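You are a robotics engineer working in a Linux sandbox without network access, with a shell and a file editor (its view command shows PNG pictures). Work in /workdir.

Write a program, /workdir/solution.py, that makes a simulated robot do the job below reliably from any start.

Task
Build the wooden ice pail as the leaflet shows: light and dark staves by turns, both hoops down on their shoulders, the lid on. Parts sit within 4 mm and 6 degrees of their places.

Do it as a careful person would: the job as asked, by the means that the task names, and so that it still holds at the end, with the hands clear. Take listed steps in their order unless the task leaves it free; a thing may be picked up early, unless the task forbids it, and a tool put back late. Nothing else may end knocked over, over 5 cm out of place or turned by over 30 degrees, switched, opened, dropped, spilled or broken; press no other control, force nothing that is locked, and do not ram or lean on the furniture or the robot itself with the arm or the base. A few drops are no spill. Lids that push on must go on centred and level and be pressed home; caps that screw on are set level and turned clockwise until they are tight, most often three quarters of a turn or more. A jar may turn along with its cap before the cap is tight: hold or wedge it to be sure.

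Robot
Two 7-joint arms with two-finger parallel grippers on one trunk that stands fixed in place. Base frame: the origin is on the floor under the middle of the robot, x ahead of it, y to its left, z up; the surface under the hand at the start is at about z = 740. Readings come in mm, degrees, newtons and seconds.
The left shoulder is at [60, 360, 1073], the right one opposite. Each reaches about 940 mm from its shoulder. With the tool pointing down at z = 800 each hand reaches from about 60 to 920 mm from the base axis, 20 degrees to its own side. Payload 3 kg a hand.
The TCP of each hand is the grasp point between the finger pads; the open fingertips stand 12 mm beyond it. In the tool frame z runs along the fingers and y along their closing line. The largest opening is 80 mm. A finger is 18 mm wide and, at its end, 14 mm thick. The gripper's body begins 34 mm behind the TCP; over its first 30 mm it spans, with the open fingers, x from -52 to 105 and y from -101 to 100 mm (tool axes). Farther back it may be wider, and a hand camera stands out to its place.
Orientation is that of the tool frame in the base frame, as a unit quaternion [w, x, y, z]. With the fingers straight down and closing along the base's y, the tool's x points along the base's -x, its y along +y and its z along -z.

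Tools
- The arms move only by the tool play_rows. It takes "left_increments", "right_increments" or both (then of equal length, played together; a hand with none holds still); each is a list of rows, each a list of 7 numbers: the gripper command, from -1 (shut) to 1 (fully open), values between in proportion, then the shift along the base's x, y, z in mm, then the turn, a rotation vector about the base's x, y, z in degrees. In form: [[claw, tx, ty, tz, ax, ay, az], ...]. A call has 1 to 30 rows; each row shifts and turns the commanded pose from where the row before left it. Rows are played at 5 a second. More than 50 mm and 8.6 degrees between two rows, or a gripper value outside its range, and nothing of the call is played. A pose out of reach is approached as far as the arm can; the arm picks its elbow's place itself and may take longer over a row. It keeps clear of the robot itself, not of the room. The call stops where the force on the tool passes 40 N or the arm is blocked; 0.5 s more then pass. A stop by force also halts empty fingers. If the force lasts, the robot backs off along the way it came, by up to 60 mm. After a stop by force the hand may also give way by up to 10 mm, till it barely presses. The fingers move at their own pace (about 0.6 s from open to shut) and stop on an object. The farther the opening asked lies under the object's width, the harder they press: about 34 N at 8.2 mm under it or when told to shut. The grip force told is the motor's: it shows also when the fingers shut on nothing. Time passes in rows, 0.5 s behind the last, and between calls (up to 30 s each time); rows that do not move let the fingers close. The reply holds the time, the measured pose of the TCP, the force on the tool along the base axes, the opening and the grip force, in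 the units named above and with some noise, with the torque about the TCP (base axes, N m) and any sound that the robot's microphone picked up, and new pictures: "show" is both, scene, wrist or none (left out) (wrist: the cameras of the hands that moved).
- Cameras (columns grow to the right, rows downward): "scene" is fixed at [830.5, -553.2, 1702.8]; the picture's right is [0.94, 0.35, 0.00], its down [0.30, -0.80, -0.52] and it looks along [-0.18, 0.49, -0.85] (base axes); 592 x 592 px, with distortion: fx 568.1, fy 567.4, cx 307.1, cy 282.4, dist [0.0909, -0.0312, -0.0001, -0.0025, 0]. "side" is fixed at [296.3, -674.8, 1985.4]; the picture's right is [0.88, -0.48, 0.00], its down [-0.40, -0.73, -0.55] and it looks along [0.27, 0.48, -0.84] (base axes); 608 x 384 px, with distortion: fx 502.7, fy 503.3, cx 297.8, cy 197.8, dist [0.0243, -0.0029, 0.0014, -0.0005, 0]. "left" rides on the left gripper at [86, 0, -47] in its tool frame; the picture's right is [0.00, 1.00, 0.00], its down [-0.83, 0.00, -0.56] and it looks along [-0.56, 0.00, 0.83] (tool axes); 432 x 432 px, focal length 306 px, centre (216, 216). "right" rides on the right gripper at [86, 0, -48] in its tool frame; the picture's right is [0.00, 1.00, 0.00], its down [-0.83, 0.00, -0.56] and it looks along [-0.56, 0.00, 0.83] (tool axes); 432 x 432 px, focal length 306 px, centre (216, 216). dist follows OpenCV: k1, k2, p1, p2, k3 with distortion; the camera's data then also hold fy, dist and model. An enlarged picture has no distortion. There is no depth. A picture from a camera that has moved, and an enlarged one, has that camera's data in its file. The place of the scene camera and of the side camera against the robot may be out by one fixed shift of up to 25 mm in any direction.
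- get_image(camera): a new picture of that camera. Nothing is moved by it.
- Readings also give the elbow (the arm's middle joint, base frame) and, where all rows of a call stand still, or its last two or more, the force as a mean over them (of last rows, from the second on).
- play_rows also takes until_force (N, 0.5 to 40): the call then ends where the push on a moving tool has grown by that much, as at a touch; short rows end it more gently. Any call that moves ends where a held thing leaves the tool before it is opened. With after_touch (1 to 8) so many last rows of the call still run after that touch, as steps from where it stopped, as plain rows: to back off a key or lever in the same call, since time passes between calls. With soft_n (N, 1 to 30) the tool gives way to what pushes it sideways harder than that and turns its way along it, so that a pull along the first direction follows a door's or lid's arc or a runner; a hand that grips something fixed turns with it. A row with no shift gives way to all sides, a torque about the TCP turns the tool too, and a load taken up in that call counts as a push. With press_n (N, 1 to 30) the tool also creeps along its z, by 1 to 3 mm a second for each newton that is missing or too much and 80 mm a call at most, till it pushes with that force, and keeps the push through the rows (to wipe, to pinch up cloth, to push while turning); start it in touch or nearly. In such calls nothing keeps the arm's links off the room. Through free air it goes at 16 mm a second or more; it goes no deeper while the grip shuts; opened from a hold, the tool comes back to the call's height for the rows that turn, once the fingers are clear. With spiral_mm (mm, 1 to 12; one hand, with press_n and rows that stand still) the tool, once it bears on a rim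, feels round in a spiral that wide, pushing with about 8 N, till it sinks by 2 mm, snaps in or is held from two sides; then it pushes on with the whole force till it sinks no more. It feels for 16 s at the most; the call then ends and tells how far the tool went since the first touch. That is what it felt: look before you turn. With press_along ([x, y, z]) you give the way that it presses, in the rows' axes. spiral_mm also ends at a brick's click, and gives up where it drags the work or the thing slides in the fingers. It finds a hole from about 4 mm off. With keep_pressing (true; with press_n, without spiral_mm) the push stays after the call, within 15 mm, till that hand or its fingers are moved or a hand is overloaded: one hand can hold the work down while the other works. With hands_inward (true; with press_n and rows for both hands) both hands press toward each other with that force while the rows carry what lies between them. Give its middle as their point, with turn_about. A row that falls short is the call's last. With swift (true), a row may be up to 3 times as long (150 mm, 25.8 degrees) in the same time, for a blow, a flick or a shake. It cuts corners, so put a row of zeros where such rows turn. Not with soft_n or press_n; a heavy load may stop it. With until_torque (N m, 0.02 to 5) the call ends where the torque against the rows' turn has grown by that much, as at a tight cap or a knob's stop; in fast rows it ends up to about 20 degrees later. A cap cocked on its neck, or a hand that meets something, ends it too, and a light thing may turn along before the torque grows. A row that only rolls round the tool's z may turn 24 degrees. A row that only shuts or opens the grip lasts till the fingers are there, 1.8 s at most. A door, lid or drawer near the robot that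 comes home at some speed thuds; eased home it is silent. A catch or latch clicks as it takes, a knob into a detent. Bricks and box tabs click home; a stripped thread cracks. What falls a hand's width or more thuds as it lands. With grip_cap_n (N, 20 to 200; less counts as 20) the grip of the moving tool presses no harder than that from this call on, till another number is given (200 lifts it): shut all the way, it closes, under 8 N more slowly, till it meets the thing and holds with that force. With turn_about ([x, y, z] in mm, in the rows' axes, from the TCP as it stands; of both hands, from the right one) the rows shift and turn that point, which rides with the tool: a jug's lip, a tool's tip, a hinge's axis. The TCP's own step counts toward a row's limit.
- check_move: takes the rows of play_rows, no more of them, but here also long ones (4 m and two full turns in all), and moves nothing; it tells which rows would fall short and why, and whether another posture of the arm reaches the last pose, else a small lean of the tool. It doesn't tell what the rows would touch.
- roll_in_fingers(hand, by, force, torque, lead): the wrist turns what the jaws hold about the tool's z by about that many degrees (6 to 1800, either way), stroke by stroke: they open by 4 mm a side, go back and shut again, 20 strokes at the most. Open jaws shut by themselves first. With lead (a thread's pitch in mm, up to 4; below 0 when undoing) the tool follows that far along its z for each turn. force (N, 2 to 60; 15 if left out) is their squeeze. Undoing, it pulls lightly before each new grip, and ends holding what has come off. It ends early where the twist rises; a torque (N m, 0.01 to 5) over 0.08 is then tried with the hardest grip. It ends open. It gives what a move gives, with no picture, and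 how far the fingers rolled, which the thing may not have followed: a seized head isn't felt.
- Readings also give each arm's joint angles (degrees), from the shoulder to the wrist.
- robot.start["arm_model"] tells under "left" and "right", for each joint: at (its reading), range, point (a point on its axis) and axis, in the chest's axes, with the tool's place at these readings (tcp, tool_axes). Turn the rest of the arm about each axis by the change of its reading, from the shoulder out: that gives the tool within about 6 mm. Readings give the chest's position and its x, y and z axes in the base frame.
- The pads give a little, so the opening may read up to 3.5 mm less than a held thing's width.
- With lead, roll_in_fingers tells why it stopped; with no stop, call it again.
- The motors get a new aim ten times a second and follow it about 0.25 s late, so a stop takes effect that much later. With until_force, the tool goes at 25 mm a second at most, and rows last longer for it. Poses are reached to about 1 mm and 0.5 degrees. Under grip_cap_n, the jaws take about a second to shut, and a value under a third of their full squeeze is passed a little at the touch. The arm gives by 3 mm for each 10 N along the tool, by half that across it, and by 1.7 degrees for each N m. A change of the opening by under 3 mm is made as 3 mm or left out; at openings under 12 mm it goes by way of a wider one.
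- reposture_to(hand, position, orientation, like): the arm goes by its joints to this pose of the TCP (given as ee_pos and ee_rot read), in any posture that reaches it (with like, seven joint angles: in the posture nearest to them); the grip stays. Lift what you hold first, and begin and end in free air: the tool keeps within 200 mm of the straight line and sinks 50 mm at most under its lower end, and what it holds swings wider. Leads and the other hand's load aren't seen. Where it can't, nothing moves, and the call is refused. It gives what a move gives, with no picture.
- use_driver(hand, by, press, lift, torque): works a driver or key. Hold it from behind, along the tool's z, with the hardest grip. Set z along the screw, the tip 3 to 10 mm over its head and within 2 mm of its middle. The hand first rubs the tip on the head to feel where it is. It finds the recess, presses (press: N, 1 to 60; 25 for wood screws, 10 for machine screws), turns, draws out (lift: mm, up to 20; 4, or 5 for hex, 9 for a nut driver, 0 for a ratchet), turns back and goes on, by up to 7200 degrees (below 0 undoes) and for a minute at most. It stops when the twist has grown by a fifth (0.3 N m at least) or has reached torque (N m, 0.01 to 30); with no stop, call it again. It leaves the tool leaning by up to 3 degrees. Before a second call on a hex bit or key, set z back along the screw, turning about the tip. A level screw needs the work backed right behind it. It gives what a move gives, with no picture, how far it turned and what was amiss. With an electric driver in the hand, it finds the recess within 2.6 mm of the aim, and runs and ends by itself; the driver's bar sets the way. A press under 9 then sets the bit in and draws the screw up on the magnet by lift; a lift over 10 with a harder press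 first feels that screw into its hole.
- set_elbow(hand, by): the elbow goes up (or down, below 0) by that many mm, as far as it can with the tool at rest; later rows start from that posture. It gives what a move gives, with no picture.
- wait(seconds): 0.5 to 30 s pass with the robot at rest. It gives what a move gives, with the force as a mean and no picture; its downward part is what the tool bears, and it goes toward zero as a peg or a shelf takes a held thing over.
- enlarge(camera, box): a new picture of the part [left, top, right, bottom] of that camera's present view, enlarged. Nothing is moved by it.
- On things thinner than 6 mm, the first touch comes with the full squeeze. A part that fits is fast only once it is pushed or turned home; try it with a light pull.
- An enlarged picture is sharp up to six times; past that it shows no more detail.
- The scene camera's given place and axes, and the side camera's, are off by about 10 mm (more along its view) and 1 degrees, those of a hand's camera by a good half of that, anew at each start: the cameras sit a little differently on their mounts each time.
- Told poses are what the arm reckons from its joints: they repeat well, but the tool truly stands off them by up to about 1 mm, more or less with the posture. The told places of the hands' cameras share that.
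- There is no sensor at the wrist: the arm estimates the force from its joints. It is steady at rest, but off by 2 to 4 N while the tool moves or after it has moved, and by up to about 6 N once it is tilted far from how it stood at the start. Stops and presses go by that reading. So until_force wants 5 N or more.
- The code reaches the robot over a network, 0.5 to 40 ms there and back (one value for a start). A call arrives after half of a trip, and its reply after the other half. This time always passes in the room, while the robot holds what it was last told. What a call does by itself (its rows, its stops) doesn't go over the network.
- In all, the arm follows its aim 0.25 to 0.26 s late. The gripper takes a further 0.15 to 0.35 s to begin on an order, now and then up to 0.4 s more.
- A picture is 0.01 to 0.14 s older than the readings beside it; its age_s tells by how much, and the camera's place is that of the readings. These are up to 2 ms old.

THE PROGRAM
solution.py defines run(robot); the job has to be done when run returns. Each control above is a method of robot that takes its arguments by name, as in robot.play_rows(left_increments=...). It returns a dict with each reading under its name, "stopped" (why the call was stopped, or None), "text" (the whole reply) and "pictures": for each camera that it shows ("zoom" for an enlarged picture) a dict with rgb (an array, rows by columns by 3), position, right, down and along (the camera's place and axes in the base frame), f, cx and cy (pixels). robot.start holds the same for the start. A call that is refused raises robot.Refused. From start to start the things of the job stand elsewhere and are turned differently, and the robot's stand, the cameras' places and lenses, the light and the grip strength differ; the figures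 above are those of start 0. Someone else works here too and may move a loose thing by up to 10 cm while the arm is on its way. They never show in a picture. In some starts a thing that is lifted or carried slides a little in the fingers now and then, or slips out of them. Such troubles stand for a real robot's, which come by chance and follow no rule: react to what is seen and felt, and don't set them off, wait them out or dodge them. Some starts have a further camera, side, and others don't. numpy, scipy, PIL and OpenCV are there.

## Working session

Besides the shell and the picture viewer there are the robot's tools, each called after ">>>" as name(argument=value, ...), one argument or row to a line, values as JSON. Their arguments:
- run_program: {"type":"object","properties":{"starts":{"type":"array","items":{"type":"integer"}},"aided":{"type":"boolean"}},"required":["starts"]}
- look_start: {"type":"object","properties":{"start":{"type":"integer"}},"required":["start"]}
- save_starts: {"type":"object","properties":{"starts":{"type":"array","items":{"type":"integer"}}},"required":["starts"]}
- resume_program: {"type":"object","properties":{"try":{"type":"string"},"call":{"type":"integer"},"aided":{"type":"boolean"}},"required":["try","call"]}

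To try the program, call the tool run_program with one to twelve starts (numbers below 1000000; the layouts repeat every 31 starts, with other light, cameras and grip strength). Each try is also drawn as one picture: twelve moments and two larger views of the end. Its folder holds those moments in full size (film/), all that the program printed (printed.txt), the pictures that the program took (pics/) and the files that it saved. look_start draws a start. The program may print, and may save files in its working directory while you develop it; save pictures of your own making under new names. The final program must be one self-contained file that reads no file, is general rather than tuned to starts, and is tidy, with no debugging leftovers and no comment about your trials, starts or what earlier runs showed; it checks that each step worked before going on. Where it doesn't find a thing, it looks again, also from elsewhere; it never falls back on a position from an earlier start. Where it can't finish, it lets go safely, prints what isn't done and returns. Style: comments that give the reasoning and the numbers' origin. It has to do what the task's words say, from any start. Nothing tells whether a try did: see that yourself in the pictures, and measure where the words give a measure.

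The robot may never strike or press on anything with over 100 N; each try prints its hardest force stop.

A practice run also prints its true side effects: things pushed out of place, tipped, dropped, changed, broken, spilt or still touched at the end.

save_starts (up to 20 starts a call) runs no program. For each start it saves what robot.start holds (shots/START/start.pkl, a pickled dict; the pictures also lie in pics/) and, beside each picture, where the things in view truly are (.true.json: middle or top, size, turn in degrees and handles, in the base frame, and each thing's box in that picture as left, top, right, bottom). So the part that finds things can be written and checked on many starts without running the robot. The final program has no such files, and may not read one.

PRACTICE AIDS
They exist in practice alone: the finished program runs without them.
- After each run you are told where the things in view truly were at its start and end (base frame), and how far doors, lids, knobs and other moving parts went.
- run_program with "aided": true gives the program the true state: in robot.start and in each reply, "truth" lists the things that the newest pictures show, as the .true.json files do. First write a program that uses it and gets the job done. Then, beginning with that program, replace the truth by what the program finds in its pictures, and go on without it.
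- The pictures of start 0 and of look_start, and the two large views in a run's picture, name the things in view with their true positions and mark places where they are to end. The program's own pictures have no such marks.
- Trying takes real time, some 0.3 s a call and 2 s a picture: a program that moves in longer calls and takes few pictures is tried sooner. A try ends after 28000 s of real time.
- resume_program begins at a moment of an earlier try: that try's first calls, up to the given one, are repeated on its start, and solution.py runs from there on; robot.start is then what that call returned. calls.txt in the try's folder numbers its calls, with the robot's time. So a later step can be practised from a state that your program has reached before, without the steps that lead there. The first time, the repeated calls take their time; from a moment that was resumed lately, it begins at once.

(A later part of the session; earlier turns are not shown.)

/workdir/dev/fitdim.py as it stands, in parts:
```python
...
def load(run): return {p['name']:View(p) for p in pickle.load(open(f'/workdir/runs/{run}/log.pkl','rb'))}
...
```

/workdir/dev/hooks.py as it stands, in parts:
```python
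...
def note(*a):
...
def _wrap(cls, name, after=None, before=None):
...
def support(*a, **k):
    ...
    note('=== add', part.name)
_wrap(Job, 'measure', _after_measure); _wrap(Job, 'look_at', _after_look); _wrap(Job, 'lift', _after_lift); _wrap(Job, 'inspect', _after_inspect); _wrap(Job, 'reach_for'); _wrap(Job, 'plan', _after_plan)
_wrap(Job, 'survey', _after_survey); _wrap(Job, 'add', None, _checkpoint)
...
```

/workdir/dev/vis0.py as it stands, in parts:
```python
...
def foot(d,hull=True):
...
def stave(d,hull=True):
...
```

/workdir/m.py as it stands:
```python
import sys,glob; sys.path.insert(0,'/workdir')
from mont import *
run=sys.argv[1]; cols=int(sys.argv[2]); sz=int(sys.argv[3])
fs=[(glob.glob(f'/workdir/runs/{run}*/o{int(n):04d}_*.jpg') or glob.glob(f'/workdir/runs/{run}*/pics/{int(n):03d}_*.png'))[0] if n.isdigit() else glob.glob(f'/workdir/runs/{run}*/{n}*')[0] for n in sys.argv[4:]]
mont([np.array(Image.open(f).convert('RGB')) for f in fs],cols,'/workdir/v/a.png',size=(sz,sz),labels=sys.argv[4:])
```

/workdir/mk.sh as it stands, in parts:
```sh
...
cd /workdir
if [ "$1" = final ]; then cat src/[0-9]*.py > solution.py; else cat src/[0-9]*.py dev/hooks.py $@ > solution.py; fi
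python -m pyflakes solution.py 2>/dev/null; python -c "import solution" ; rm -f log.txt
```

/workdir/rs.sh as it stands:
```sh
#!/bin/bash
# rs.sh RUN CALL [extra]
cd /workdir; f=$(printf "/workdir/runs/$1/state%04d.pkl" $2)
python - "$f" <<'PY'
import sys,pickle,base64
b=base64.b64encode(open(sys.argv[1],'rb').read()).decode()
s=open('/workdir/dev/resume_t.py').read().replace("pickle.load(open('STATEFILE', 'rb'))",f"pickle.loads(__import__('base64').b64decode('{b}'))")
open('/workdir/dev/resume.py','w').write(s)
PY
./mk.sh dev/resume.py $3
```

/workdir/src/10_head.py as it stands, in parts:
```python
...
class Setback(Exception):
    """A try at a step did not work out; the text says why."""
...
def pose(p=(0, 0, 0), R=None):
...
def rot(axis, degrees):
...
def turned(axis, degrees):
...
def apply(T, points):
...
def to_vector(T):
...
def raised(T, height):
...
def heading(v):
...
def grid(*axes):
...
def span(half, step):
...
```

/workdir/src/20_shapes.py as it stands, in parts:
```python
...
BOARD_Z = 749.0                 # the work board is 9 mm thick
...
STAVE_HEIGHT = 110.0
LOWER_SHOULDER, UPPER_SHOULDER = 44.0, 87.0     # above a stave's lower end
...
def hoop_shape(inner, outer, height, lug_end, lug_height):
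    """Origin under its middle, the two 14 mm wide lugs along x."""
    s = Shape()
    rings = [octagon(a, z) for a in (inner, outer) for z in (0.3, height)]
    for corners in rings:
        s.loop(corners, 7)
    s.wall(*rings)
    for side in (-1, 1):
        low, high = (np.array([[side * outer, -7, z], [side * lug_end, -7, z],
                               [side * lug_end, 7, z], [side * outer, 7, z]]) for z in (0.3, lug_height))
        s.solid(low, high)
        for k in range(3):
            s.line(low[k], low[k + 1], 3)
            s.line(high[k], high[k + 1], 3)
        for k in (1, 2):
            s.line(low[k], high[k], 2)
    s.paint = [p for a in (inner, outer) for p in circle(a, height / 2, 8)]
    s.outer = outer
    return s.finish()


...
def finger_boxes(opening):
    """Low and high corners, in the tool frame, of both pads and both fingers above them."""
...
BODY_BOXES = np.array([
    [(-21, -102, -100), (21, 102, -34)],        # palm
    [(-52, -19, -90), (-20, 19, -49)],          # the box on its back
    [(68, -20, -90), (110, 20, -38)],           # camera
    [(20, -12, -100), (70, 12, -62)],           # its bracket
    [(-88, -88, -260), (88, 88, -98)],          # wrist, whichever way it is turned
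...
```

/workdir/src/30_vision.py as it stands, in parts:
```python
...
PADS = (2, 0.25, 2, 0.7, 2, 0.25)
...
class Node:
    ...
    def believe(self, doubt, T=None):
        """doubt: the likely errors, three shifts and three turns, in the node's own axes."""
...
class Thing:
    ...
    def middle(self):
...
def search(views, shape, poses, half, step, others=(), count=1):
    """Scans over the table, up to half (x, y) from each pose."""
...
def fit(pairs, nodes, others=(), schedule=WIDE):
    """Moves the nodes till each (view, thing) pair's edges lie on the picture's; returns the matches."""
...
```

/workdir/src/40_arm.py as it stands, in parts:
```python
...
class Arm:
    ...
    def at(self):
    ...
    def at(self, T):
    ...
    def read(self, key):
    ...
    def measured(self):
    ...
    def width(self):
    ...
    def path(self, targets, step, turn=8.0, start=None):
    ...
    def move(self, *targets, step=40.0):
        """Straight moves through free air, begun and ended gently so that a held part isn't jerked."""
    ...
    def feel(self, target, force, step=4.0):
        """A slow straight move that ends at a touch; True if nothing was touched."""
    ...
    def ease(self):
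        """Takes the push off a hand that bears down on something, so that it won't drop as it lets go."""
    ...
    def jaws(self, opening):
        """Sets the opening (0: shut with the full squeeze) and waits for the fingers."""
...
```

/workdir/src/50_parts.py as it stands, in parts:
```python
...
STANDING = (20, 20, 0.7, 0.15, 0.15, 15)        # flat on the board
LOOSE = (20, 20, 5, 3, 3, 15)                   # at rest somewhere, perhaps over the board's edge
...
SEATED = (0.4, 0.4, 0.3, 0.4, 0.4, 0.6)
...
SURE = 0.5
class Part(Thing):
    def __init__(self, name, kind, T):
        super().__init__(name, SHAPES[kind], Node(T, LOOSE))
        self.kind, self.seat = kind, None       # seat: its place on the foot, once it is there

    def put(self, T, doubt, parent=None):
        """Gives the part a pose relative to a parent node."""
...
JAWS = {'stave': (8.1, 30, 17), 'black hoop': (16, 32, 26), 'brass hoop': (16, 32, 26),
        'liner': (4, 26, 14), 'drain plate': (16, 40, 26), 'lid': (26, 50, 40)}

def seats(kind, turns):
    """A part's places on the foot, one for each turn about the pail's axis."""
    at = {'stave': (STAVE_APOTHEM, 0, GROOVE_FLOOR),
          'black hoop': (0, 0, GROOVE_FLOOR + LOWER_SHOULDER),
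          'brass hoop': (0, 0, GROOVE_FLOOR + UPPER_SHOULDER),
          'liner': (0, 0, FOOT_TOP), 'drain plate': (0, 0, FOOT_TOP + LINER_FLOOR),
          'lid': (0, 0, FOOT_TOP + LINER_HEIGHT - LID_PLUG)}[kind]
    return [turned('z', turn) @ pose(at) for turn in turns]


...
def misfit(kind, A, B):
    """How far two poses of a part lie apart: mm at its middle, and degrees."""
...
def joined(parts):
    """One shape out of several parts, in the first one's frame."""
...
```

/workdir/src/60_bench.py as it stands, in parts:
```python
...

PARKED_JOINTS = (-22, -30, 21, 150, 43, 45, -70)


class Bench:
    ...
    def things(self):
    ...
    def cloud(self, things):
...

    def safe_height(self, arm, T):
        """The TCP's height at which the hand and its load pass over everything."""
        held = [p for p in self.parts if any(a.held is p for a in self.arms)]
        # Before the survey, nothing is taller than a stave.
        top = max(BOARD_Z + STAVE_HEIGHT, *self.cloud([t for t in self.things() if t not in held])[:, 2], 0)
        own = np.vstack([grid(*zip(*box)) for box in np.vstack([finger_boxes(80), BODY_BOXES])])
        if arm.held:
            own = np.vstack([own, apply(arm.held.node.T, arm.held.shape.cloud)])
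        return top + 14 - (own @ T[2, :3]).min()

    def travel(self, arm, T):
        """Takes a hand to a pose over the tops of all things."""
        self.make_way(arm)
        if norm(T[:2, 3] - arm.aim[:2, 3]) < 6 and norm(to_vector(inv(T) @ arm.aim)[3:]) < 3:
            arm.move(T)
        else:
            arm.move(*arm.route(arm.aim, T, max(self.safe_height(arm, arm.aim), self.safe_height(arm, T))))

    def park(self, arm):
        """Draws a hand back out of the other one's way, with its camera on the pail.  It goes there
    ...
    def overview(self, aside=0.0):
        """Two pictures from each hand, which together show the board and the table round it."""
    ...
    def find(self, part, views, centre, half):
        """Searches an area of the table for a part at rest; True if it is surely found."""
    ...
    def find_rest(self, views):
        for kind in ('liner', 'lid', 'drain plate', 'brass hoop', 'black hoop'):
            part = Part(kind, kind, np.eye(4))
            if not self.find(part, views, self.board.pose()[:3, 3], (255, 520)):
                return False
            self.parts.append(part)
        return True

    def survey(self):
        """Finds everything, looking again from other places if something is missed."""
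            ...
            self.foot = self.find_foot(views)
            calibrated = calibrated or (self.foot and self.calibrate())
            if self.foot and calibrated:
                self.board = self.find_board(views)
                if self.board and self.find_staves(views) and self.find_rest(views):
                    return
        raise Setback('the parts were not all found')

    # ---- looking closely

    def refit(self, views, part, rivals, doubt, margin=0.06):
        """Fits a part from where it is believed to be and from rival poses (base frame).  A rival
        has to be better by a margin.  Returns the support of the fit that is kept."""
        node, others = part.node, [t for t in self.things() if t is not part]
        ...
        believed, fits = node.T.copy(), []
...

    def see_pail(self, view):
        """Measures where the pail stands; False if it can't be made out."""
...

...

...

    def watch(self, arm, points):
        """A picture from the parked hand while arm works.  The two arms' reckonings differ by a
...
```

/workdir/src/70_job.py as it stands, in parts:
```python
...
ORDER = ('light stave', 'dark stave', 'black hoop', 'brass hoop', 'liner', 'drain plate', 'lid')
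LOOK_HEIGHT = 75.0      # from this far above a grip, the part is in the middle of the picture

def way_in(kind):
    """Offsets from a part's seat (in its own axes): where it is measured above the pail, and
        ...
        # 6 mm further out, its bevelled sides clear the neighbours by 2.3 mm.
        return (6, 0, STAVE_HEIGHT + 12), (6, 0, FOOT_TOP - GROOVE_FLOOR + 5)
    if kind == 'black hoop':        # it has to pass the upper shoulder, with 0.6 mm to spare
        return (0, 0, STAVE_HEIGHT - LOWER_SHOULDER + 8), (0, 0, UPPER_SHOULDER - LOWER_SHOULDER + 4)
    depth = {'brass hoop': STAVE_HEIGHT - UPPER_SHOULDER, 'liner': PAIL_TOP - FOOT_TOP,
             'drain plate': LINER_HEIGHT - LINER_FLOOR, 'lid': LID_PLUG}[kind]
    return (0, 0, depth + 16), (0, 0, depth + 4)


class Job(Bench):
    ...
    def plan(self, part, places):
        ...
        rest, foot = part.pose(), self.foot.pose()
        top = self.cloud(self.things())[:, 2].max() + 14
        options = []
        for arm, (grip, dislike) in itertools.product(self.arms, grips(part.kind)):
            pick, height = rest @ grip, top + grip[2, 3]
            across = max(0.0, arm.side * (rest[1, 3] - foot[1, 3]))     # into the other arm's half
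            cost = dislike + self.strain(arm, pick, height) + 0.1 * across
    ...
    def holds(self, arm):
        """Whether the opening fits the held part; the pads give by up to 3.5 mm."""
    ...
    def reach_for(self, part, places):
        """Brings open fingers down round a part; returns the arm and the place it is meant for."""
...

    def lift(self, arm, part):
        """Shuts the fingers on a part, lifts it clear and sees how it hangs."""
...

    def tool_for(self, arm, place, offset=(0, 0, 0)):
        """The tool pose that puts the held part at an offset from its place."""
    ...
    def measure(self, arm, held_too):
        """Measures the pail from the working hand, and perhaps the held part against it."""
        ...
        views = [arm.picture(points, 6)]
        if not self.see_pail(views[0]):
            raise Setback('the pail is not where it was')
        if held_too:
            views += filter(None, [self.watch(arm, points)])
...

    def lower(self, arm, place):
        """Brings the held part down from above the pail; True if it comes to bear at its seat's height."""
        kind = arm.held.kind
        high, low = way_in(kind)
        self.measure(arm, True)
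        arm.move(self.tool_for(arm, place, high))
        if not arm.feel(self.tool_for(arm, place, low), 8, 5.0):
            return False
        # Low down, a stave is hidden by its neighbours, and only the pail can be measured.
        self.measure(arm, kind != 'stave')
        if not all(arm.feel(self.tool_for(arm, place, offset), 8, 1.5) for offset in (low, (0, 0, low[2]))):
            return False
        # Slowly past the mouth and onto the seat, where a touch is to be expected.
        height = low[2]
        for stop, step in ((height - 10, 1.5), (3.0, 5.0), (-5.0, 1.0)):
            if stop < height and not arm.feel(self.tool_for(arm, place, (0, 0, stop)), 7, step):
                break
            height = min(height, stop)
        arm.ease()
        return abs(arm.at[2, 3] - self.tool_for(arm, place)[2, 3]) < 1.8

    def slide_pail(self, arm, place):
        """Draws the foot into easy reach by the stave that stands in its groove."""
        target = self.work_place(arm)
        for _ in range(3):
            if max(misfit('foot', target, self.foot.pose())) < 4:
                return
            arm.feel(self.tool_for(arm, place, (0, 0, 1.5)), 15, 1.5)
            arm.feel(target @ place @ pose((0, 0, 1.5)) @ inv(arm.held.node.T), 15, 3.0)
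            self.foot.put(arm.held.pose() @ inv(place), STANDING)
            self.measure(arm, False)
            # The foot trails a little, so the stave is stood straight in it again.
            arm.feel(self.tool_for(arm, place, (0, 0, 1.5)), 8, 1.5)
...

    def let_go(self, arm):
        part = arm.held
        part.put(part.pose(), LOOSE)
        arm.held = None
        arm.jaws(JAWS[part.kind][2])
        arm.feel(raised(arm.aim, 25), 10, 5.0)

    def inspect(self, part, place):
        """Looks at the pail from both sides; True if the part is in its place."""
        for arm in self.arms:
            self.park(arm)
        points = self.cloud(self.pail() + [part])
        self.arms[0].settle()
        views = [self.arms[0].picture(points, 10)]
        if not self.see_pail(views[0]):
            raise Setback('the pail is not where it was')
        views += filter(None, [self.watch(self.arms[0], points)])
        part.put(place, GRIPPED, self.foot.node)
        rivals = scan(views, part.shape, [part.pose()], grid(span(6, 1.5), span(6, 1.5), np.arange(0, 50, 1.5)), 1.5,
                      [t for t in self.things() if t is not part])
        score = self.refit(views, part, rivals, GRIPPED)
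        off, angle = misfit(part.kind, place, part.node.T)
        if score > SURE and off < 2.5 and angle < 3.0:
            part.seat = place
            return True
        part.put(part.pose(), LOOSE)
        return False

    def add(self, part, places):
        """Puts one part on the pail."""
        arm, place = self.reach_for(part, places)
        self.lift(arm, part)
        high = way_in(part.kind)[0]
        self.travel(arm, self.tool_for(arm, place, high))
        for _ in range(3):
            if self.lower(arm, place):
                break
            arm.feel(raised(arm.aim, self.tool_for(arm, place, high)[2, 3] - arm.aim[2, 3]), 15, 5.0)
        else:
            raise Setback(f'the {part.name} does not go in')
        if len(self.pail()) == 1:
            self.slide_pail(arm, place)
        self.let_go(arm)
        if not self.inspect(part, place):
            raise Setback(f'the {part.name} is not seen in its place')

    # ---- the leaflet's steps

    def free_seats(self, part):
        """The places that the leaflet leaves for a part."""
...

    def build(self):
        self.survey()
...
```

```bash
cd /workdir; cut -c1-220 runs/016_start0/log.txt; ls runs/016_start0/*.jpg | tr '\n' ' '; python m.py 016 4 400 9 13 16 19 22 25 28 31 34 2>&1 | tail -1
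```

```text
[   1 t   0.0]  plan brass hoop right cost 7.9 slot 180 yaw -15>5 tilt -0 stretch 544 589
[   5 t 559.8]  look brass hoop True [ 752.87 -393.54  748.25    0.05   -0.02  165.29] [0.83, 0.84]
[   9 t 567.1]  look brass hoop True [ 752.8  -393.56  748.33    0.26   -0.02  165.22] [0.78, 0.67]
[  13 t 572.0] shut True w 15.7 z 762.1395992086425 [-1.31 -0.    0.16  0.22  2.7  -0.03] [-0.9, -0.6, 1.6] [0.14, 0.04, -0.04] [0.72, 0.51, 0.39]
[  16 t 575.5] up True w 15.7 z 766.8724413996205 [-2.55  0.    1.22  0.09  4.85 -0.  ] [-1.0, -1.0, -2.9] [0.16, 0.1, -0.24] [0.55, 0.54, 0.57]
[  19 t 579.0] up True w 15.7 z 771.2111273150122 [-2.94 -0.02  1.44  0.1   5.27  0.  ] [-0.2, -0.8, -4.1] [0.07, 0.18, -0.35] [0.56, 0.57, 0.6]
[  22 t 582.6] up True w 15.7 z 779.9897029196164 [-3.41  0.13  1.79 -0.02  5.3  -0.01] [0.3, -1.6, -3.5] [0.18, 0.24, -0.31] [0.59, 0.61, 0.63]
[  25 t 585.8] up True w 15.7 z 779.9897029196164 [-3.55 -0.14  1.83  0.1   5.31  0.03] [0.2, -1.6, -3.5] [0.18, 0.24, -0.32] [0.67, 0.55, 0.64]
[  28 t 589.0] up True w 15.7 z 779.9856548759304 [-3.61 -0.14  1.87  0.14  5.14  0.01] [0.2, -1.6, -3.5] [0.16, 0.22, -0.31] [0.58, 0.57, 0.62]
[  31 t 592.4] mv True w 15.7 z 795.0824772585075 [-3.61 -0.18  1.88  0.19  5.05  0.02] [0.2, -1.6, -2.0] [0.26, 0.12, -0.21] [0.6, 0.55, 0.57]
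[  34 t 595.8] mv True w 15.7 z 780.79496975595 [-3.56 -0.14  1.83  0.1   5.26  0.03] [-0.4, -0.6, -0.7] [0.14, 0.04, 0.01] [0.59, 0.64, 0.61]
[  35 t 597.4] STOP  row 4 (right hand): the held thing left the tool; the commanded  [-1.2, 0.5, -2.0] [681.3, -374.8, 807.7] w 0.0 [304.0, -442.9, 1273.0] [-26.8, 38.7, 26.0, 109.6, -26.7, 37.8, 30.8] []
runs/016_start0/o0005_look.jpg runs/016_start0/o0009_look.jpg runs/016_start0/o0013_shut.jpg runs/016_start0/o0016_up.jpg runs/016_start0/o0019_up.jpg runs/016_start0/o0022_up.jpg runs/016_start0/o0025_up.jpg runs/016_start0/o0028_up.jpg runs/016_start0/o0031_mv.jpg runs/016_start0/o0034_mv.jpg 
```

View /workdir/v/a.png

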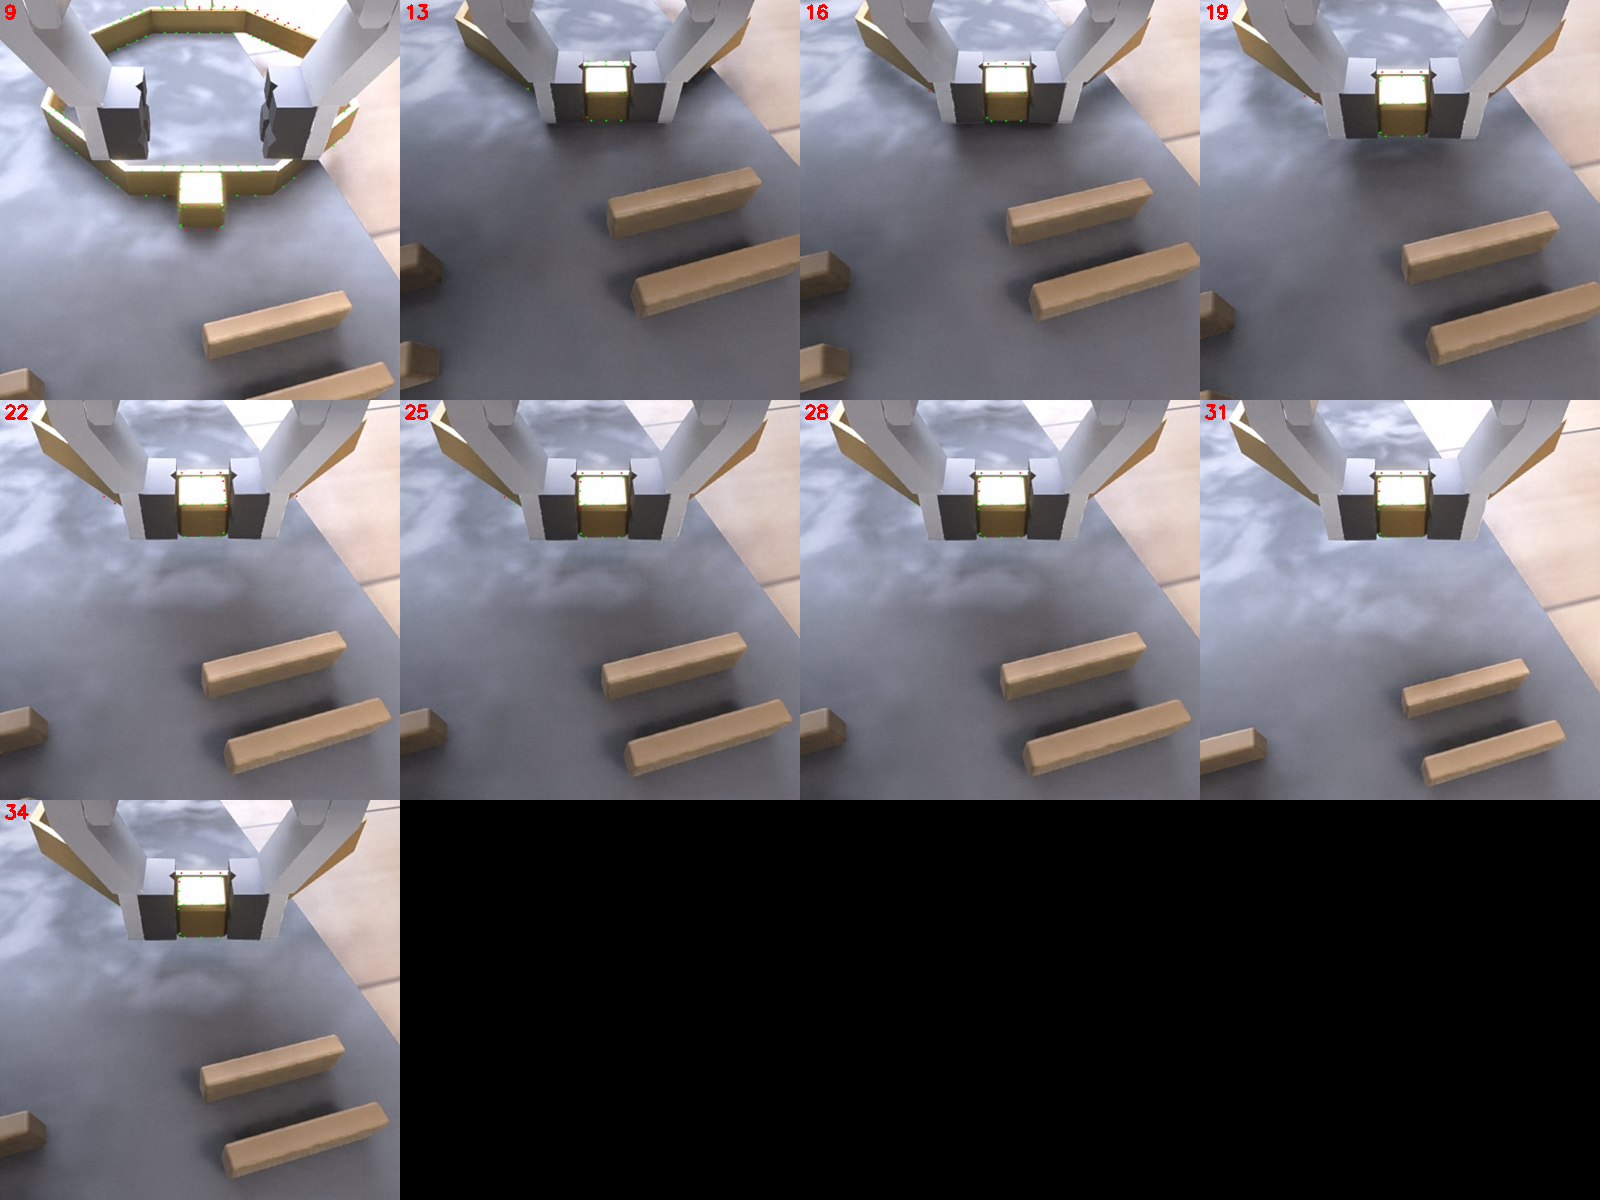

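```bash
cd /workdir; cat > /tmp/ed.py <<'E'
def sub(p,a,b):
    p='/workdir/'+p; s=open(p).read(); assert s.count(a)==1,(p,s.count(a),a); open(p,'w').write(s.replace(a,b))
def between(p,a,b,new):
    p='/workdir/'+p; s=open(p).read(); i=s.index(a); j=s.index(b,i) if b else len(s); open(p,'w').write(s[:i]+new+s[j:])
E
python - <<'E'
import sys; sys.path.insert(0,'/tmp')
from ed import *
sub('src/20_shapes.py',"the two 14 mm wide lugs along x","the two lugs along x; their flats are 14 mm wide")
sub('src/50_parts.py',"        self.kind, self.seat = kind, None       # seat: its place on the foot, once it is there\n","        self.kind, self.seat = kind, None       # seat: its place on the foot, once it is there\n        self.tried = []                         # the tool poses at which it has been taken\n")
between('src/60_bench.py',"    def safe_height","    def travel",'''    def safe_height(self, arm, T):
        """The TCP's height at which the hand and its load pass over everything."""
        held = [p for p in self.parts if any(a.held is p for a in self.arms)]
        # Before the survey, nothing is taller than a stave.
        top = max(BOARD_Z + STAVE_HEIGHT, *self.cloud([t for t in self.things() if t not in held])[:, 2], 0)
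        hand = np.vstack([grid(*zip(*box)) for box in np.vstack([finger_boxes(80), BODY_BOXES])])
        lowest = (hand @ T[2, :3]).min()
        if arm.held:
            lowest = min(lowest, -hang(arm.held, T[:3, :3], inv(arm.held.node.T)))
        return top + HEADROOM - lowest

''')
sub('src/60_bench.py',"PARKED_JOINTS = (-22, -30, 21, 150, 43, 45, -70)\n","PARKED_JOINTS = (-22, -30, 21, 150, 43, 45, -70)       # elbow up and in, the same for both arms\nHEADROOM = 14.0\n")
sub('src/50_parts.py',"def seats(kind, turns):",'''def hang(part, axes, grip):
    """How far below the TCP a part may reach, should it slide by 8 mm and 10 degrees in the fingers."""
    points = apply(inv(grip), part.shape.cloud)
    return 8 - min((points @ (axes @ rot('y', turn))[2]).min() for turn in (-10, 0, 10))


def seats(kind, turns):''')
between('src/60_bench.py',"    def see_pail","    def watch",'''    def see_pail(self, views, reach=20.0):
        """Measures where the pail stands, up to reach from where it did; False if it can't be made out."""
        pail, node = self.pail(), self.foot.node
        believed = node.T.copy()

        def fit_from(T):
            node.believe(STANDING, pose((*T[:2, 3], BOARD_Z), rot('z', heading(T[:3, 0]))))
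            for part in pail[1:]:
                part.put(part.seat, SEATED, node)
            score = support(fit(list(itertools.product(views, pail)), [p.node for p in pail], self.things()))
            return score, [p.node.T.copy() for p in pail]

        best = fit_from(believed)
        step, turn, count = (2, 12, 1) if reach <= 20 else (5, 21, 3)
        for T in search(views, joined(pail), [believed @ turned('z', a) for a in span(turn, 3)], (reach, reach), step,
                        [t for t in self.things() if t not in pail], count):
            if max(misfit('foot', T, best[1][0])) > 3:
                rival = fit_from(T)
                best = rival if rival[0] > best[0] + 0.04 else best
        for part, T in zip(pail, best[1]):
            part.node.T = T
        if best[0] < SURE - 0.08:
            node.T = believed
        return best[0] >= SURE - 0.08

''')
sub('src/60_bench.py',"    # ---- looking closely\n",'''    def look_round(self):
        """Looks over the whole table again, and finds whatever is no longer where it was."""
        for aside in (0, 70, -50, 120):
            views = self.overview(aside)
            missing = [] if self.see_pail(views, 130) else [self.foot]
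            for part in self.parts:
                if part.seat is None and not (self.refit(views, part, [], LOOSE) > SURE
                                              or self.find(part, views, part.middle(), (130, 130))
                                              or self.find(part, views, self.board.middle(), TABLE_HALF)):
                    missing.append(part)
            if not missing:
                return
        raise Setback(f'the {missing[0].name} is not found')

    # ---- looking closely
''')
sub('src/60_bench.py',"self.board.pose()[:3, 3], (255, 520))","self.board.middle(), TABLE_HALF)")
sub('src/60_bench.py',"HEADROOM = 14.0\n","HEADROOM = 14.0\nTABLE_HALF = (255, 520)     # the board and 100 mm round it\n")

sub('src/70_job.py',"return (0, 0, STAVE_HEIGHT - LOWER_SHOULDER + 8), (0","return (0, 0, STAVE_HEIGHT - LOWER_SHOULDER + 26), (0")
sub('src/70_job.py',"return (0, 0, depth + 16), (0, 0, depth + 4)","return (0, 0, depth + 26), (0, 0, depth + 4)")
sub('src/70_job.py',"return (6, 0, STAVE_HEIGHT + 12), (6","return (6, 0, STAVE_HEIGHT + 16), (6")
sub('src/70_job.py',"[:, 2].max() + 14\n","[:, 2].max() + HEADROOM\n")
sub('src/70_job.py',"""            pick, height = rest @ grip, top + grip[2, 3]
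""","""            pick, height = rest @ grip, top + hang(part, grip[:3, :3], grip)
            # What has not worked once is tried another way, if there is one.
            dislike += 10 * sum(norm(to_vector(inv(pick) @ T)) < 10 for T in part.tried[1:])
""")
between('src/70_job.py',"    def lift(","    def tool_for",'''    def grasp(self, arm, part):
        arm.jaws(0)
        part.tried.append(arm.aim)
        part.put(inv(arm.at) @ part.pose(), PADS, arm.node)
        arm.held, part.seat = part, None
        if not self.holds(arm):
            self.let_go(arm)
            raise Setback(f'the fingers missed the {part.name}')

    def lift(self, arm):
        if not arm.feel(raised(arm.aim, 18), 15, 3.0):
            raise Setback(f'the {arm.held.name} did not come up: {arm.stopped}')
        arm.move(raised(arm.aim, self.safe_height(arm, arm.aim) - arm.aim[2, 3]), step=25.0)

''')
sub('src/70_job.py',"""        if not self.see_pail(views[0]):
            raise Setback('the pail is not where it was')
        if held_too:""","""        if not self.see_pail(views):
            raise Setback('the pail is not where it was')
        if held_too:""")
sub('src/70_job.py',"""        if not self.see_pail(views[0]):
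            raise Setback('the pail is not where it was')
        views +=""","""        if not self.see_pail(views):
            raise Setback('the pail is not where it was')
        views +=""")
between('src/70_job.py',"    def lower(","    def slide_pail",'''    def lower(self, arm, place):
        """Brings the held part down from above the pail; True if it comes to bear at its seat's height."""
        kind = arm.held.kind
        high, low = way_in(kind)
        self.measure(arm, True)
        arm.move(self.tool_for(arm, place, high))
        if not arm.feel(self.tool_for(arm, place, low), 8, 5.0):
            return False
        # Low down, a stave is hidden by its neighbours, and only the pail can be measured.
        self.measure(arm, kind != 'stave')
        if not all(arm.feel(self.tool_for(arm, place, offset), 8, 1.5) for offset in (low, (0, 0, low[2]))):
            return False
        # Slowly past the mouth and onto the seat, where a touch is to be expected.
        height = low[2]
        for stop, step in ((height - 10, 1.5), (3.0, 5.0), (-5.0, 1.0)):
            if stop < height and not arm.feel(self.tool_for(arm, place, (0, 0, stop)), 7, step):
                break
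            height = min(height, stop)
        arm.ease()
        return abs(arm.at[2, 3] - self.tool_for(arm, place)[2, 3]) < 1.8

    def withdraw(self, arm, place):
        """Takes the held part back up the way it came."""
        if arm.stopped and not self.holds(arm):
            raise Setback(f'the {arm.held.name} has slipped out')
        for offset in way_in(arm.held.kind)[::-1]:
            T = self.tool_for(arm, place, offset)
            rise = T[2, 3] - arm.aim[2, 3]
            if rise > 0 and not (arm.feel(raised(arm.aim, rise), 15, 5.0) and arm.feel(T, 15, 2.0)):
                raise Setback(f'the {arm.held.name} is stuck')

''')
between('src/70_job.py',"    def let_go(","    def inspect",'''    def let_go(self, arm):
        part = arm.held
        part.put(part.pose(), LOOSE)
        arm.held = None
        arm.jaws(JAWS[part.kind][2])
        arm.feel(raised(arm.aim, 25), 10, 5.0)

    def free_hands(self):
        """Puts what is held back where it was taken from, and draws both hands back."""
        for arm in self.arms:
            part = arm.held
            if part and arm.width() > 1.0:
                try:
                    arm.feel(raised(arm.aim, max(0.1, self.safe_height(arm, arm.aim) - arm.aim[2, 3])), 20, 5.0)
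                    self.travel(arm, raised(part.tried[-1], 45))
                    arm.feel(raised(part.tried[-1], 15), 7, 5.0) and arm.feel(part.tried[-1], 7, 1.5)
                    arm.ease()
                except Setback as setback:
                    print(f'Putting the {part.name} back: {setback}')
            if part and arm.width() > 1.0:
                self.let_go(arm)
            elif part:          # it has fallen, and is looked for under the hand first
                T = part.pose()
                part.put(pose((*T[:2, 3], BOARD_Z), rot('z', heading(T[:3, 0]))), LOOSE)
                arm.held = None
            arm.feel(raised(arm.aim, max(0.1, self.safe_height(arm, arm.aim) - arm.aim[2, 3])), 20, 5.0)
        for arm in self.arms:
            self.park(arm)

''')
between('src/70_job.py',"    def add(","    # ---- the leaflet's steps",'''    def add(self, part, places):
        """Puts one part on the pail."""
        arm, place = self.reach_for(part, places)
        self.grasp(arm, part)
        self.lift(arm)
        self.travel(arm, self.tool_for(arm, place, way_in(part.kind)[0]))
        for _ in range(3):
            if self.lower(arm, place):
                break
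            self.withdraw(arm, place)
        else:
            raise Setback(f'the {part.name} does not go in')
        if len(self.pail()) == 1:
            self.slide_pail(arm, place)
        self.let_go(arm)
        if not self.inspect(part, place):
            raise Setback(f'the {part.name} is not seen in its place')

''')
between('src/70_job.py',"    def build(",None,'''    def to_do(self):
        """The parts that aren't on the pail, in the leaflet's order; of staves the nearest first."""
        return sorted((p for p in self.parts if p.seat is None),
                      key=lambda p: (ORDER.index(p.name), norm(p.middle() - self.foot.middle())))

    def build(self):
        self.survey()
        failures = 0
        while self.to_do():
            part = self.to_do()[0]
            try:
                self.add(part, self.free_seats(part))
                failures = 0
            except Setback as setback:
                failures += 1
                if failures == TRIES:
                    raise
                print(f'Trying again: {setback}')
                self.free_hands()
                self.look_round()


def run(robot):
    job = Job(robot)
    try:
        job.build()
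        print('The pail is built.')
    except Setback as setback:
        print(f'Not finished: {setback}.  Still to go on:', ', '.join(p.name for p in job.to_do()))
        job.free_hands()
''')
sub('src/70_job.py',"LOOK_HEIGHT = 75.0 ","TRIES = 5               # at one part, before giving up\nLOOK_HEIGHT = 75.0 ")
sub('dev/hooks.py',"_wrap(Job, 'lift', _after_lift)","_wrap(Job, 'grasp', _after_lift); _wrap(Job, 'lift'); _wrap(Job, 'free_hands', lambda s, r: note('hands free')); _wrap(Job, 'look_round', _after_survey)")
E
./rs.sh 015_start0 379
```

```text
(no output)
```

>>> resume_program(
  try="015_start0",
  call=379,
)

```text
start 0: the program ran to its end; ended at 766 s after 140 calls; force stops 0; side effects: none; picture: runs/017_start0/film.png
truly, at the start (base frame, mm): pail foot middle [770.0, -28.0, 764.0], turned -90.0 degrees; light stave middle [625.0, 77.0, 804.0], turned -90.0 degrees; dark stave middle [624.0, -133.0, 804.0], turned -90.0 degrees; light stave middle [625.0, 160.0, 804.0], turned -90.0 degrees; dark stave middle [624.0, -216.0, 804.0], turned -90.0 degrees; light stave middle [625.0, 243.0, 804.0], turned -90.0 degrees; dark stave middle [624.0, -299.0, 804.0], turned -90.0 degrees; light stave middle [625.0, 326.0, 804.0], turned -90.0 degrees; dark stave middle [624.0, -382.0, 804.0], turned -90.0 degrees; black hoop middle [794.0, 369.0, 757.0], turned 37.0 degrees; brass hoop middle [754.0, -393.0, 755.0], turned 165.0 degrees; steel liner middle [779.0, 141.0, 801.0], turned 82.0 degrees; drain plate middle [718.0, -193.0, 793.0], turned -90.0 degrees; pail lid middle [836.0, -210.0, 770.0], turned -177.0 degrees; door lever middle [389.0, 622.0, 1021.0], turned to -0.0 degrees (shut 0.0, open 40.0); grey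 work board middle [740.0, -28.0, 750.0], turned -90.0 degrees
truly, at the end (base frame, mm): pail foot middle [724.0, -22.0, 764.0], turned -85.0 degrees; light stave middle [667.0, -27.0, 814.0], turned -85.0 degrees; dark stave middle [679.0, 15.0, 814.0], turned -129.0 degrees; light stave middle [718.0, 36.0, 814.0], turned -174.0 degrees; dark stave middle [687.0, -67.0, 814.0], turned -40.0 degrees; light stave middle [730.0, -80.0, 814.0], turned 5.0 degrees; dark stave middle [769.0, -60.0, 814.0], turned 50.0 degrees; light stave middle [783.0, -17.0, 814.0], turned 96.0 degrees; dark stave middle [761.0, 23.0, 814.0], turned 140.0 degrees; black hoop middle [725.0, -22.0, 811.0], turned 5.0 degrees; brass hoop middle [725.0, -22.0, 851.0], turned -175.0 degrees; steel liner middle [725.0, -21.0, 831.0], turned 96.0 degrees; drain plate middle [726.0, -22.0, 827.0], turned -79.0 degrees; pail lid middle [725.0, -21.0, 897.0], turned -172.0 degrees; door lever middle [389.0, 622.0, 1021.0], turned to -0.0 degrees (shut 0.0, open 40.0)
truly, parts that move: door lever turns from 0 (shut) to 40 (open) degrees: -0 at the start, -0 to -0 on the way, -0 at the end
The pail is built.
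calls 140 pics 32 robot time 763.6 real 194 cpu 41 elbows 351.1 -447.0
```

```bash
cd /workdir; cut -c1-240 runs/017_start0/log.txt; ls runs/017_start0/*.jpg | xargs -n1 basename | tr '\n' ' '
```

```text
[   0 t   0.0] === add brass hoop
[   1 t   0.0]   plan brass hoop right cost 7.9 slot 180 yaw -15>5 tilt -0 stretch 544 589
[   5 t 560.0]   look brass hoop True [ 752.91 -393.31  748.5     0.08   -0.03  165.29] [0.84, 0.84]
[   9 t 567.2]   look brass hoop True [ 752.88 -393.34  748.45    0.32   -0.1   165.3 ] [0.77, 0.65]
[  11 t 570.5]  took brass hoop w 15.7 f 34.1 inhand [-0.03  0.67  0.86 -0.05  0.11 -0.23] [] F [-1.3, -0.1, 2.0]
[  17 t 579.5]   meas True off [ 0.01  1.73 49.3   0.07  0.07 -0.22] inhand [ 0.04 -0.15  1.18  0.07 -0.11 -0.01] foot [724.01 -22.59 748.45   5.34] [0.82, 0.68, 0.73, 0.71] F [1.4, -1.3, -1.4]
[  22 t 584.8]   meas True off [-0.14  0.25 27.32 -0.2   0.07 -0.17] inhand [ 0.03 -0.12  1.26 -0.22 -0.08 -0.02] foot [724.08 -22.65 748.36   5.3 ] [0.83, 0.7, 0.72, 0.4] F [0.3, 0.0, 0.3]
[  27 t 593.8]   STOP  row 9 (right hand): the force on the tool changed by as much as  [-0.9, -1.4, 2.5] [650.5, -29.6, 858.6] w 15.7 []
[  27 t 593.8]  lower True off [-0.1   0.49 -0.91 -0.21  0.1  -0.24] F [-0.9, -1.4, 2.5] [0.17, 0.07, 0.16]
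[  31 t 600.8]   parked True [-20.8, -29.8, 16.3, 150.1, 40.6, 44.9, -71.2] [-14.9, -307.0, 1386.9]
[  35 t 603.2]  inspect brass hoop True [-0.06  0.06 -1.04 -0.12 -0.07 -0.22] foot [724.43 -22.83 748.63   5.44] [0.79, 0.77, 0.75]
[  35 t 603.2] === add liner
[  37 t 603.2]   plan liner left cost 8.3 slot 0 yaw -99>-85 tilt -0 stretch 620 640
[  41 t 612.7]   look liner True [778.07 139.73 749.77   0.23   0.2   -8.62] [0.72, 0.65]
[  45 t 617.7]   look liner True [778.89 138.32 749.07  -0.23  -0.14  -8.62] [0.72, 0.7]
[  47 t 621.0]  took liner w 4.2 f 34.3 inhand [-0.53  0.31 -0.44  0.02 -0.07  0.11] [] F [-1.0, 1.6, 1.4]
[  53 t 628.3]   meas True off [ -0.12   1.72 115.8    0.37   0.01  -0.31] inhand [-0.65 -0.07 -0.66  0.06  0.06 -0.  ] foot [724.27 -24.54 748.49   5.57] [0.69, 0.69, 0.71, 0.66] F [-0.6, 1.6, -1.3]
[  58 t 634.1]   meas True off [-0.28  0.77 93.16 -0.08 -0.09  0.21] inhand [-0.84 -0.12 -0.38 -0.02  0.12  0.  ] foot [724.59 -24.5  748.58   5.55] [0.72, 0.7, 0.77, 0.78] F [-1.6, 2.6, -0.5]
[  63 t 646.1]   STOP  row 8 (left hand): the force on the tool changed by as much as w [-0.2, 0.8, -0.5] [675.8, -27.0, 882.6] w 4.2 []
[  63 t 646.1]  lower True off [ 0.07  1.28  0.62  0.09 -0.2   0.29] F [-0.2, 0.8, -0.5] [0.0, 0.05, 0.1]
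[  67 t 652.6]   parked True [-18.4, -30.7, 20.9, 150.6, 42.4, 42.9, -66.0] [-21.1, 302.1, 1384.1]
[  71 t 655.1]  inspect liner True [ 0.15  0.92  0.03  0.02 -0.01 -0.  ] foot [724.5  -23.24 748.43   5.4 ] [0.75, 0.7, 0.89]
[  71 t 655.1] === add drain plate
[  72 t 655.1]   plan drain plate right cost 1.7 slot 0 yaw 51>65 tilt -0 stretch 591 657
[  76 t 663.6]   look drain plate True [ 717.78 -194.54  748.55   -0.02    0.05   -8.62] [0.88, 0.88, 0.88]
[  80 t 668.6]   look drain plate True [ 717.71 -194.54  748.73    0.01    0.02   -8.62] [0.87, 0.84]
[  82 t 671.6]  took drain plate w 15.4 f 33.6 inhand [-0.49 -0.55 -0.23 -0.18 -0.2  -0.04] [] F [0.6, -2.0, 1.4]
[  88 t 679.0]   meas True off [ -0.74   0.23 122.68  -0.31  -0.09   0.17] inhand [-0.56 -0.13  3.03  0.13 -0.02  0.  ] foot [725.94 -22.81 748.18   5.37] [0.77, 0.63, 0.83, 0.42] F [1.2, -0.8, 0.1]
[  93 t 685.6]   meas True off [ -0.49   0.14 103.96   0.13   0.01   0.17] inhand [-0.39 -0.16  2.94  0.11 -0.04 -0.  ] foot [725.78 -22.84 748.38   5.36] [0.76, 0.58, 0.81, 0.4] F [0.7, -1.6, 1.3]
[  98 t 699.2]   STOP  row 9 (right hand): the force on the tool changed by as much as  [-0.1, -1.1, 2.1] [725.0, -24.0, 866.6] w 15.0 []
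[  98 t 699.2]  lower True off [-0.17 -0.64  0.29 -0.19 -0.1   0.14] F [-0.1, -1.1, 2.1] [0.11, 0.06, 0.06]
[ 106 t 708.7]  inspect drain plate True [ 0.89 -0.57 -0.19 -0.02  0.06 -0.  ] foot [724.49 -23.16 748.45   5.4 ] [0.78, 0.73, 0.82]
[ 106 t 708.7] === add lid
[ 107 t 708.7]   plan lid right cost 4.1 slot 0 yaw 40>45 tilt 10 stretch 677 625
[ 111 t 719.1]   look lid True [ 835.58 -211.64  748.12   -0.09    0.06    0.49] [0.92, 0.92, 0.92]
[ 115 t 726.0]   look lid True [ 835.31 -211.67  748.58   -0.11    0.07    0.49] [0.79, 0.69]
[ 117 t 729.2]  took lid w 25.3 f 34.3 inhand [ 0.02 -0.63 -1.    0.08 -0.07 -0.1 ] [] F [0.6, -0.5, 1.8]
[ 123 t 737.5]   meas True off [-0.39  0.47 32.03 -0.16 -0.08 -0.21] inhand [-0.11 -0.17 -0.45  0.16 -0.23 -0.03] foot [725.13 -23.39 748.45   5.39] [0.75, 0.64, 0.81, 0.81] F [-1.3, -0.5, -1.9]
[ 128 t 745.6]   meas True off [ 0.19 -0.04 10.39 -0.19 -0.15 -0.24] inhand [-0.15 -0.14 -0.39  0.21 -0.15 -0.04] foot [724.78 -23.56 748.68   5.39] [0.74, 0.61, 0.83, 0.27] F [0.1, -1.1, 0.7]
[ 132 t 754.8]   STOP  row 6 (right hand): the force on the tool changed by as much as  [0.6, -0.6, 1.3] [724.7, -22.4, 911.7] w 25.3 []
[ 132 t 754.8]  lower True off [ 0.14  0.81 -0.57 -0.1  -0.15 -0.19] F [0.6, -0.6, 1.3] [0.17, 0.04, -0.03]
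[ 140 t 763.6]  inspect lid True [ 0.66  0.45 -0.14 -0.07 -0.02  0.  ] foot [724.53 -23.27 748.4    5.43] [0.75, 0.71, 0.89]
o0005_look.jpg o0009_look.jpg o0016_meas.jpg o0017_meas.jpg o0021_meas.jpg o0022_meas.jpg o0034_insp.jpg o0035_insp.jpg o0041_look.jpg o0045_look.jpg o0052_meas.jpg o0053_meas.jpg o0057_meas.jpg o0058_meas.jpg o0070_insp.jpg o0071_insp.jpg o0076_look.jpg o0080_look.jpg o0087_meas.jpg o0088_meas.jpg o0092_meas.jpg o0093_meas.jpg o0105_insp.jpg o0106_insp.jpg o0111_look.jpg o0115_look.jpg o0122_meas.jpg o0123_meas.jpg o0127_meas.jpg o0128_meas.jpg o0139_insp.jpg o0140_insp.jpg 
```

View /workdir/runs/017_start0/film.png

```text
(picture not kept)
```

```bash
cd /workdir; python - <<'E'
import json,glob
for s in range(31):
    f=sorted(glob.glob(f'shots/{s}/**/*scene*.true.json',recursive=True))[0]
    d=json.load(open(f)); d=d if isinstance(d,list) else d.get('things',d)
    if s==0: print(d[0])
    print(s,[(t['name'][:9],t.get('turn_deg',t.get('turn')),[round(v) for v in t['middle'][:2]]) for t in d if t['name'] in('pail foot','grey work board')],end=' | ')
E
ls v/ | head -80 | tr '\n' ' '; ls runs | tr '\n' ' '
```

```text
{'name': 'pail foot', 'centre': [770.0, -28.0, 764.0], 'size': [138.0, 138.0, 30.0], 'yaw': -90.0, 'tilt': 0, 'foot_top_z': [749.0, 779.0], 'box': [344, 277, 425, 354]}
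a.png b.png m1.png m2.png 003_start0 004_start0 005_start0 006_start0 007_start11 008_start0 009_start0 010_start0 011_start0 012_start0 013_start0 014_start0 014_start1 015_start0 015_start1 016_start0 017_start0 Traceback (most recent call last):
  File "<stdin>", line 6, in <module>
KeyError: 'middle'
```

```bash
cd /workdir; python - <<'E'
import json,glob
for s in range(31):
    f=sorted(glob.glob(f'shots/{s}/**/*scene*.true.json',recursive=True))[0]
    d=json.load(open(f)); d=d if isinstance(d,list) else d.get('things',d)
    print(s,[(t['yaw'],[round(v) for v in t['centre'][:2]]) for t in d if t['name'] in('pail foot','grey work board')],end=' | ')
E
python - <<'E'
import cv2,numpy as np,pickle
P=pickle.load(open('/workdir/runs/015_start1/pics.pkl','rb'))
d=dict(P)
ims=[cv2.resize(d[n]['rgb'][::-1,::-1,::-1],(700,700),interpolation=cv2.INTER_CUBIC) for n in (285,)]
import glob
print([n for n,p in P][:16])
ims+=[cv2.resize(P[k][1]['rgb'][::-1,::-1,::-1],(700,700),interpolation=cv2.INTER_CUBIC) for k in (5,)]
cv2.imwrite('/workdir/v/a.png',np.hstack(ims))
E
```

```text
0 [(-90.0, [770, -28]), (-90.0, [740, -28])] | 1 [(-90.0, [770, 72]), (-90.0, [740, 72])] | 2 [(-91.0, [761, -19]), (-91.0, [731, -18])] | 3 [(-92.0, [765, 1]), (-92.0, [735, 2])] | 4 [(-93.0, [765, -86]), (-93.0, [735, -85])] | 5 [(-91.0, [767, -71]), (-91.0, [737, -71])] | 6 [(-90.0, [808, -78]), (-90.0, [778, -78])] | 7 [(-89.0, [762, -74]), (-89.0, [732, -74])] | 8 [(-90.0, [770, -28]), (-90.0, [740, -28])] | 9 [(-91.0, [767, 19]), (-91.0, [737, 19])] | 10 [(-40.0, [778, -8]), (-90.0, [740, -28])] | 11 [(-90.0, [770, -78]), (-90.0, [740, -78])] | 12 [(175.0, [799, -21]), (-90.0, [730, -28])] | 13 [(-90.0, [765, -30]), (-90.0, [735, -30])] | 14 [(-93.0, [818, 77])] | 15 [(-91.0, [779, -81]), (-91.0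, [749, -81])] | 16 [(-89.0, [783, -25]), (-89.0, [753, -26])] | 17 [(-91.0, [772, -81]), (-91.0, [742, -80])] | 18 [(-90.0, [770, -28]), (-90.0, [740, -28])] | 19 [(-92.0, [760, -48]), (-92.0, [730, -47])] | 20 [(69.0, [797, -4]), (-91.0, [732, -31])] | 21 [(-89.0, [757, 10]), (-89.0, [727, 10])] | 22 [(76.0, [820, -21]), (-89.0, [727, -24])] | 23 [(-90.0, [769, 25]), (-90.0, [739, 25])] | 24 [(-87.0, [770, 23]), (-87.0, [740, 22])] | 25 [(-90.0, [770, 72]), (-90.0, [740, 72])] | 26 [(-90.0, [770, -28]), (-90.0, [740, -28])] | 27 [(-22.0, [787, 72])] | 28 [(-90.0, [820, -28])] | 29 [(-90.0, [773, -28]), (-90.0, [743, -28])] | 30 [(-88.0, [812, 26])] | [4, 7, 11, 14, 18, 21, 24, 27, 32, 35, 38, 41, 48, 52, 58, 61]
```

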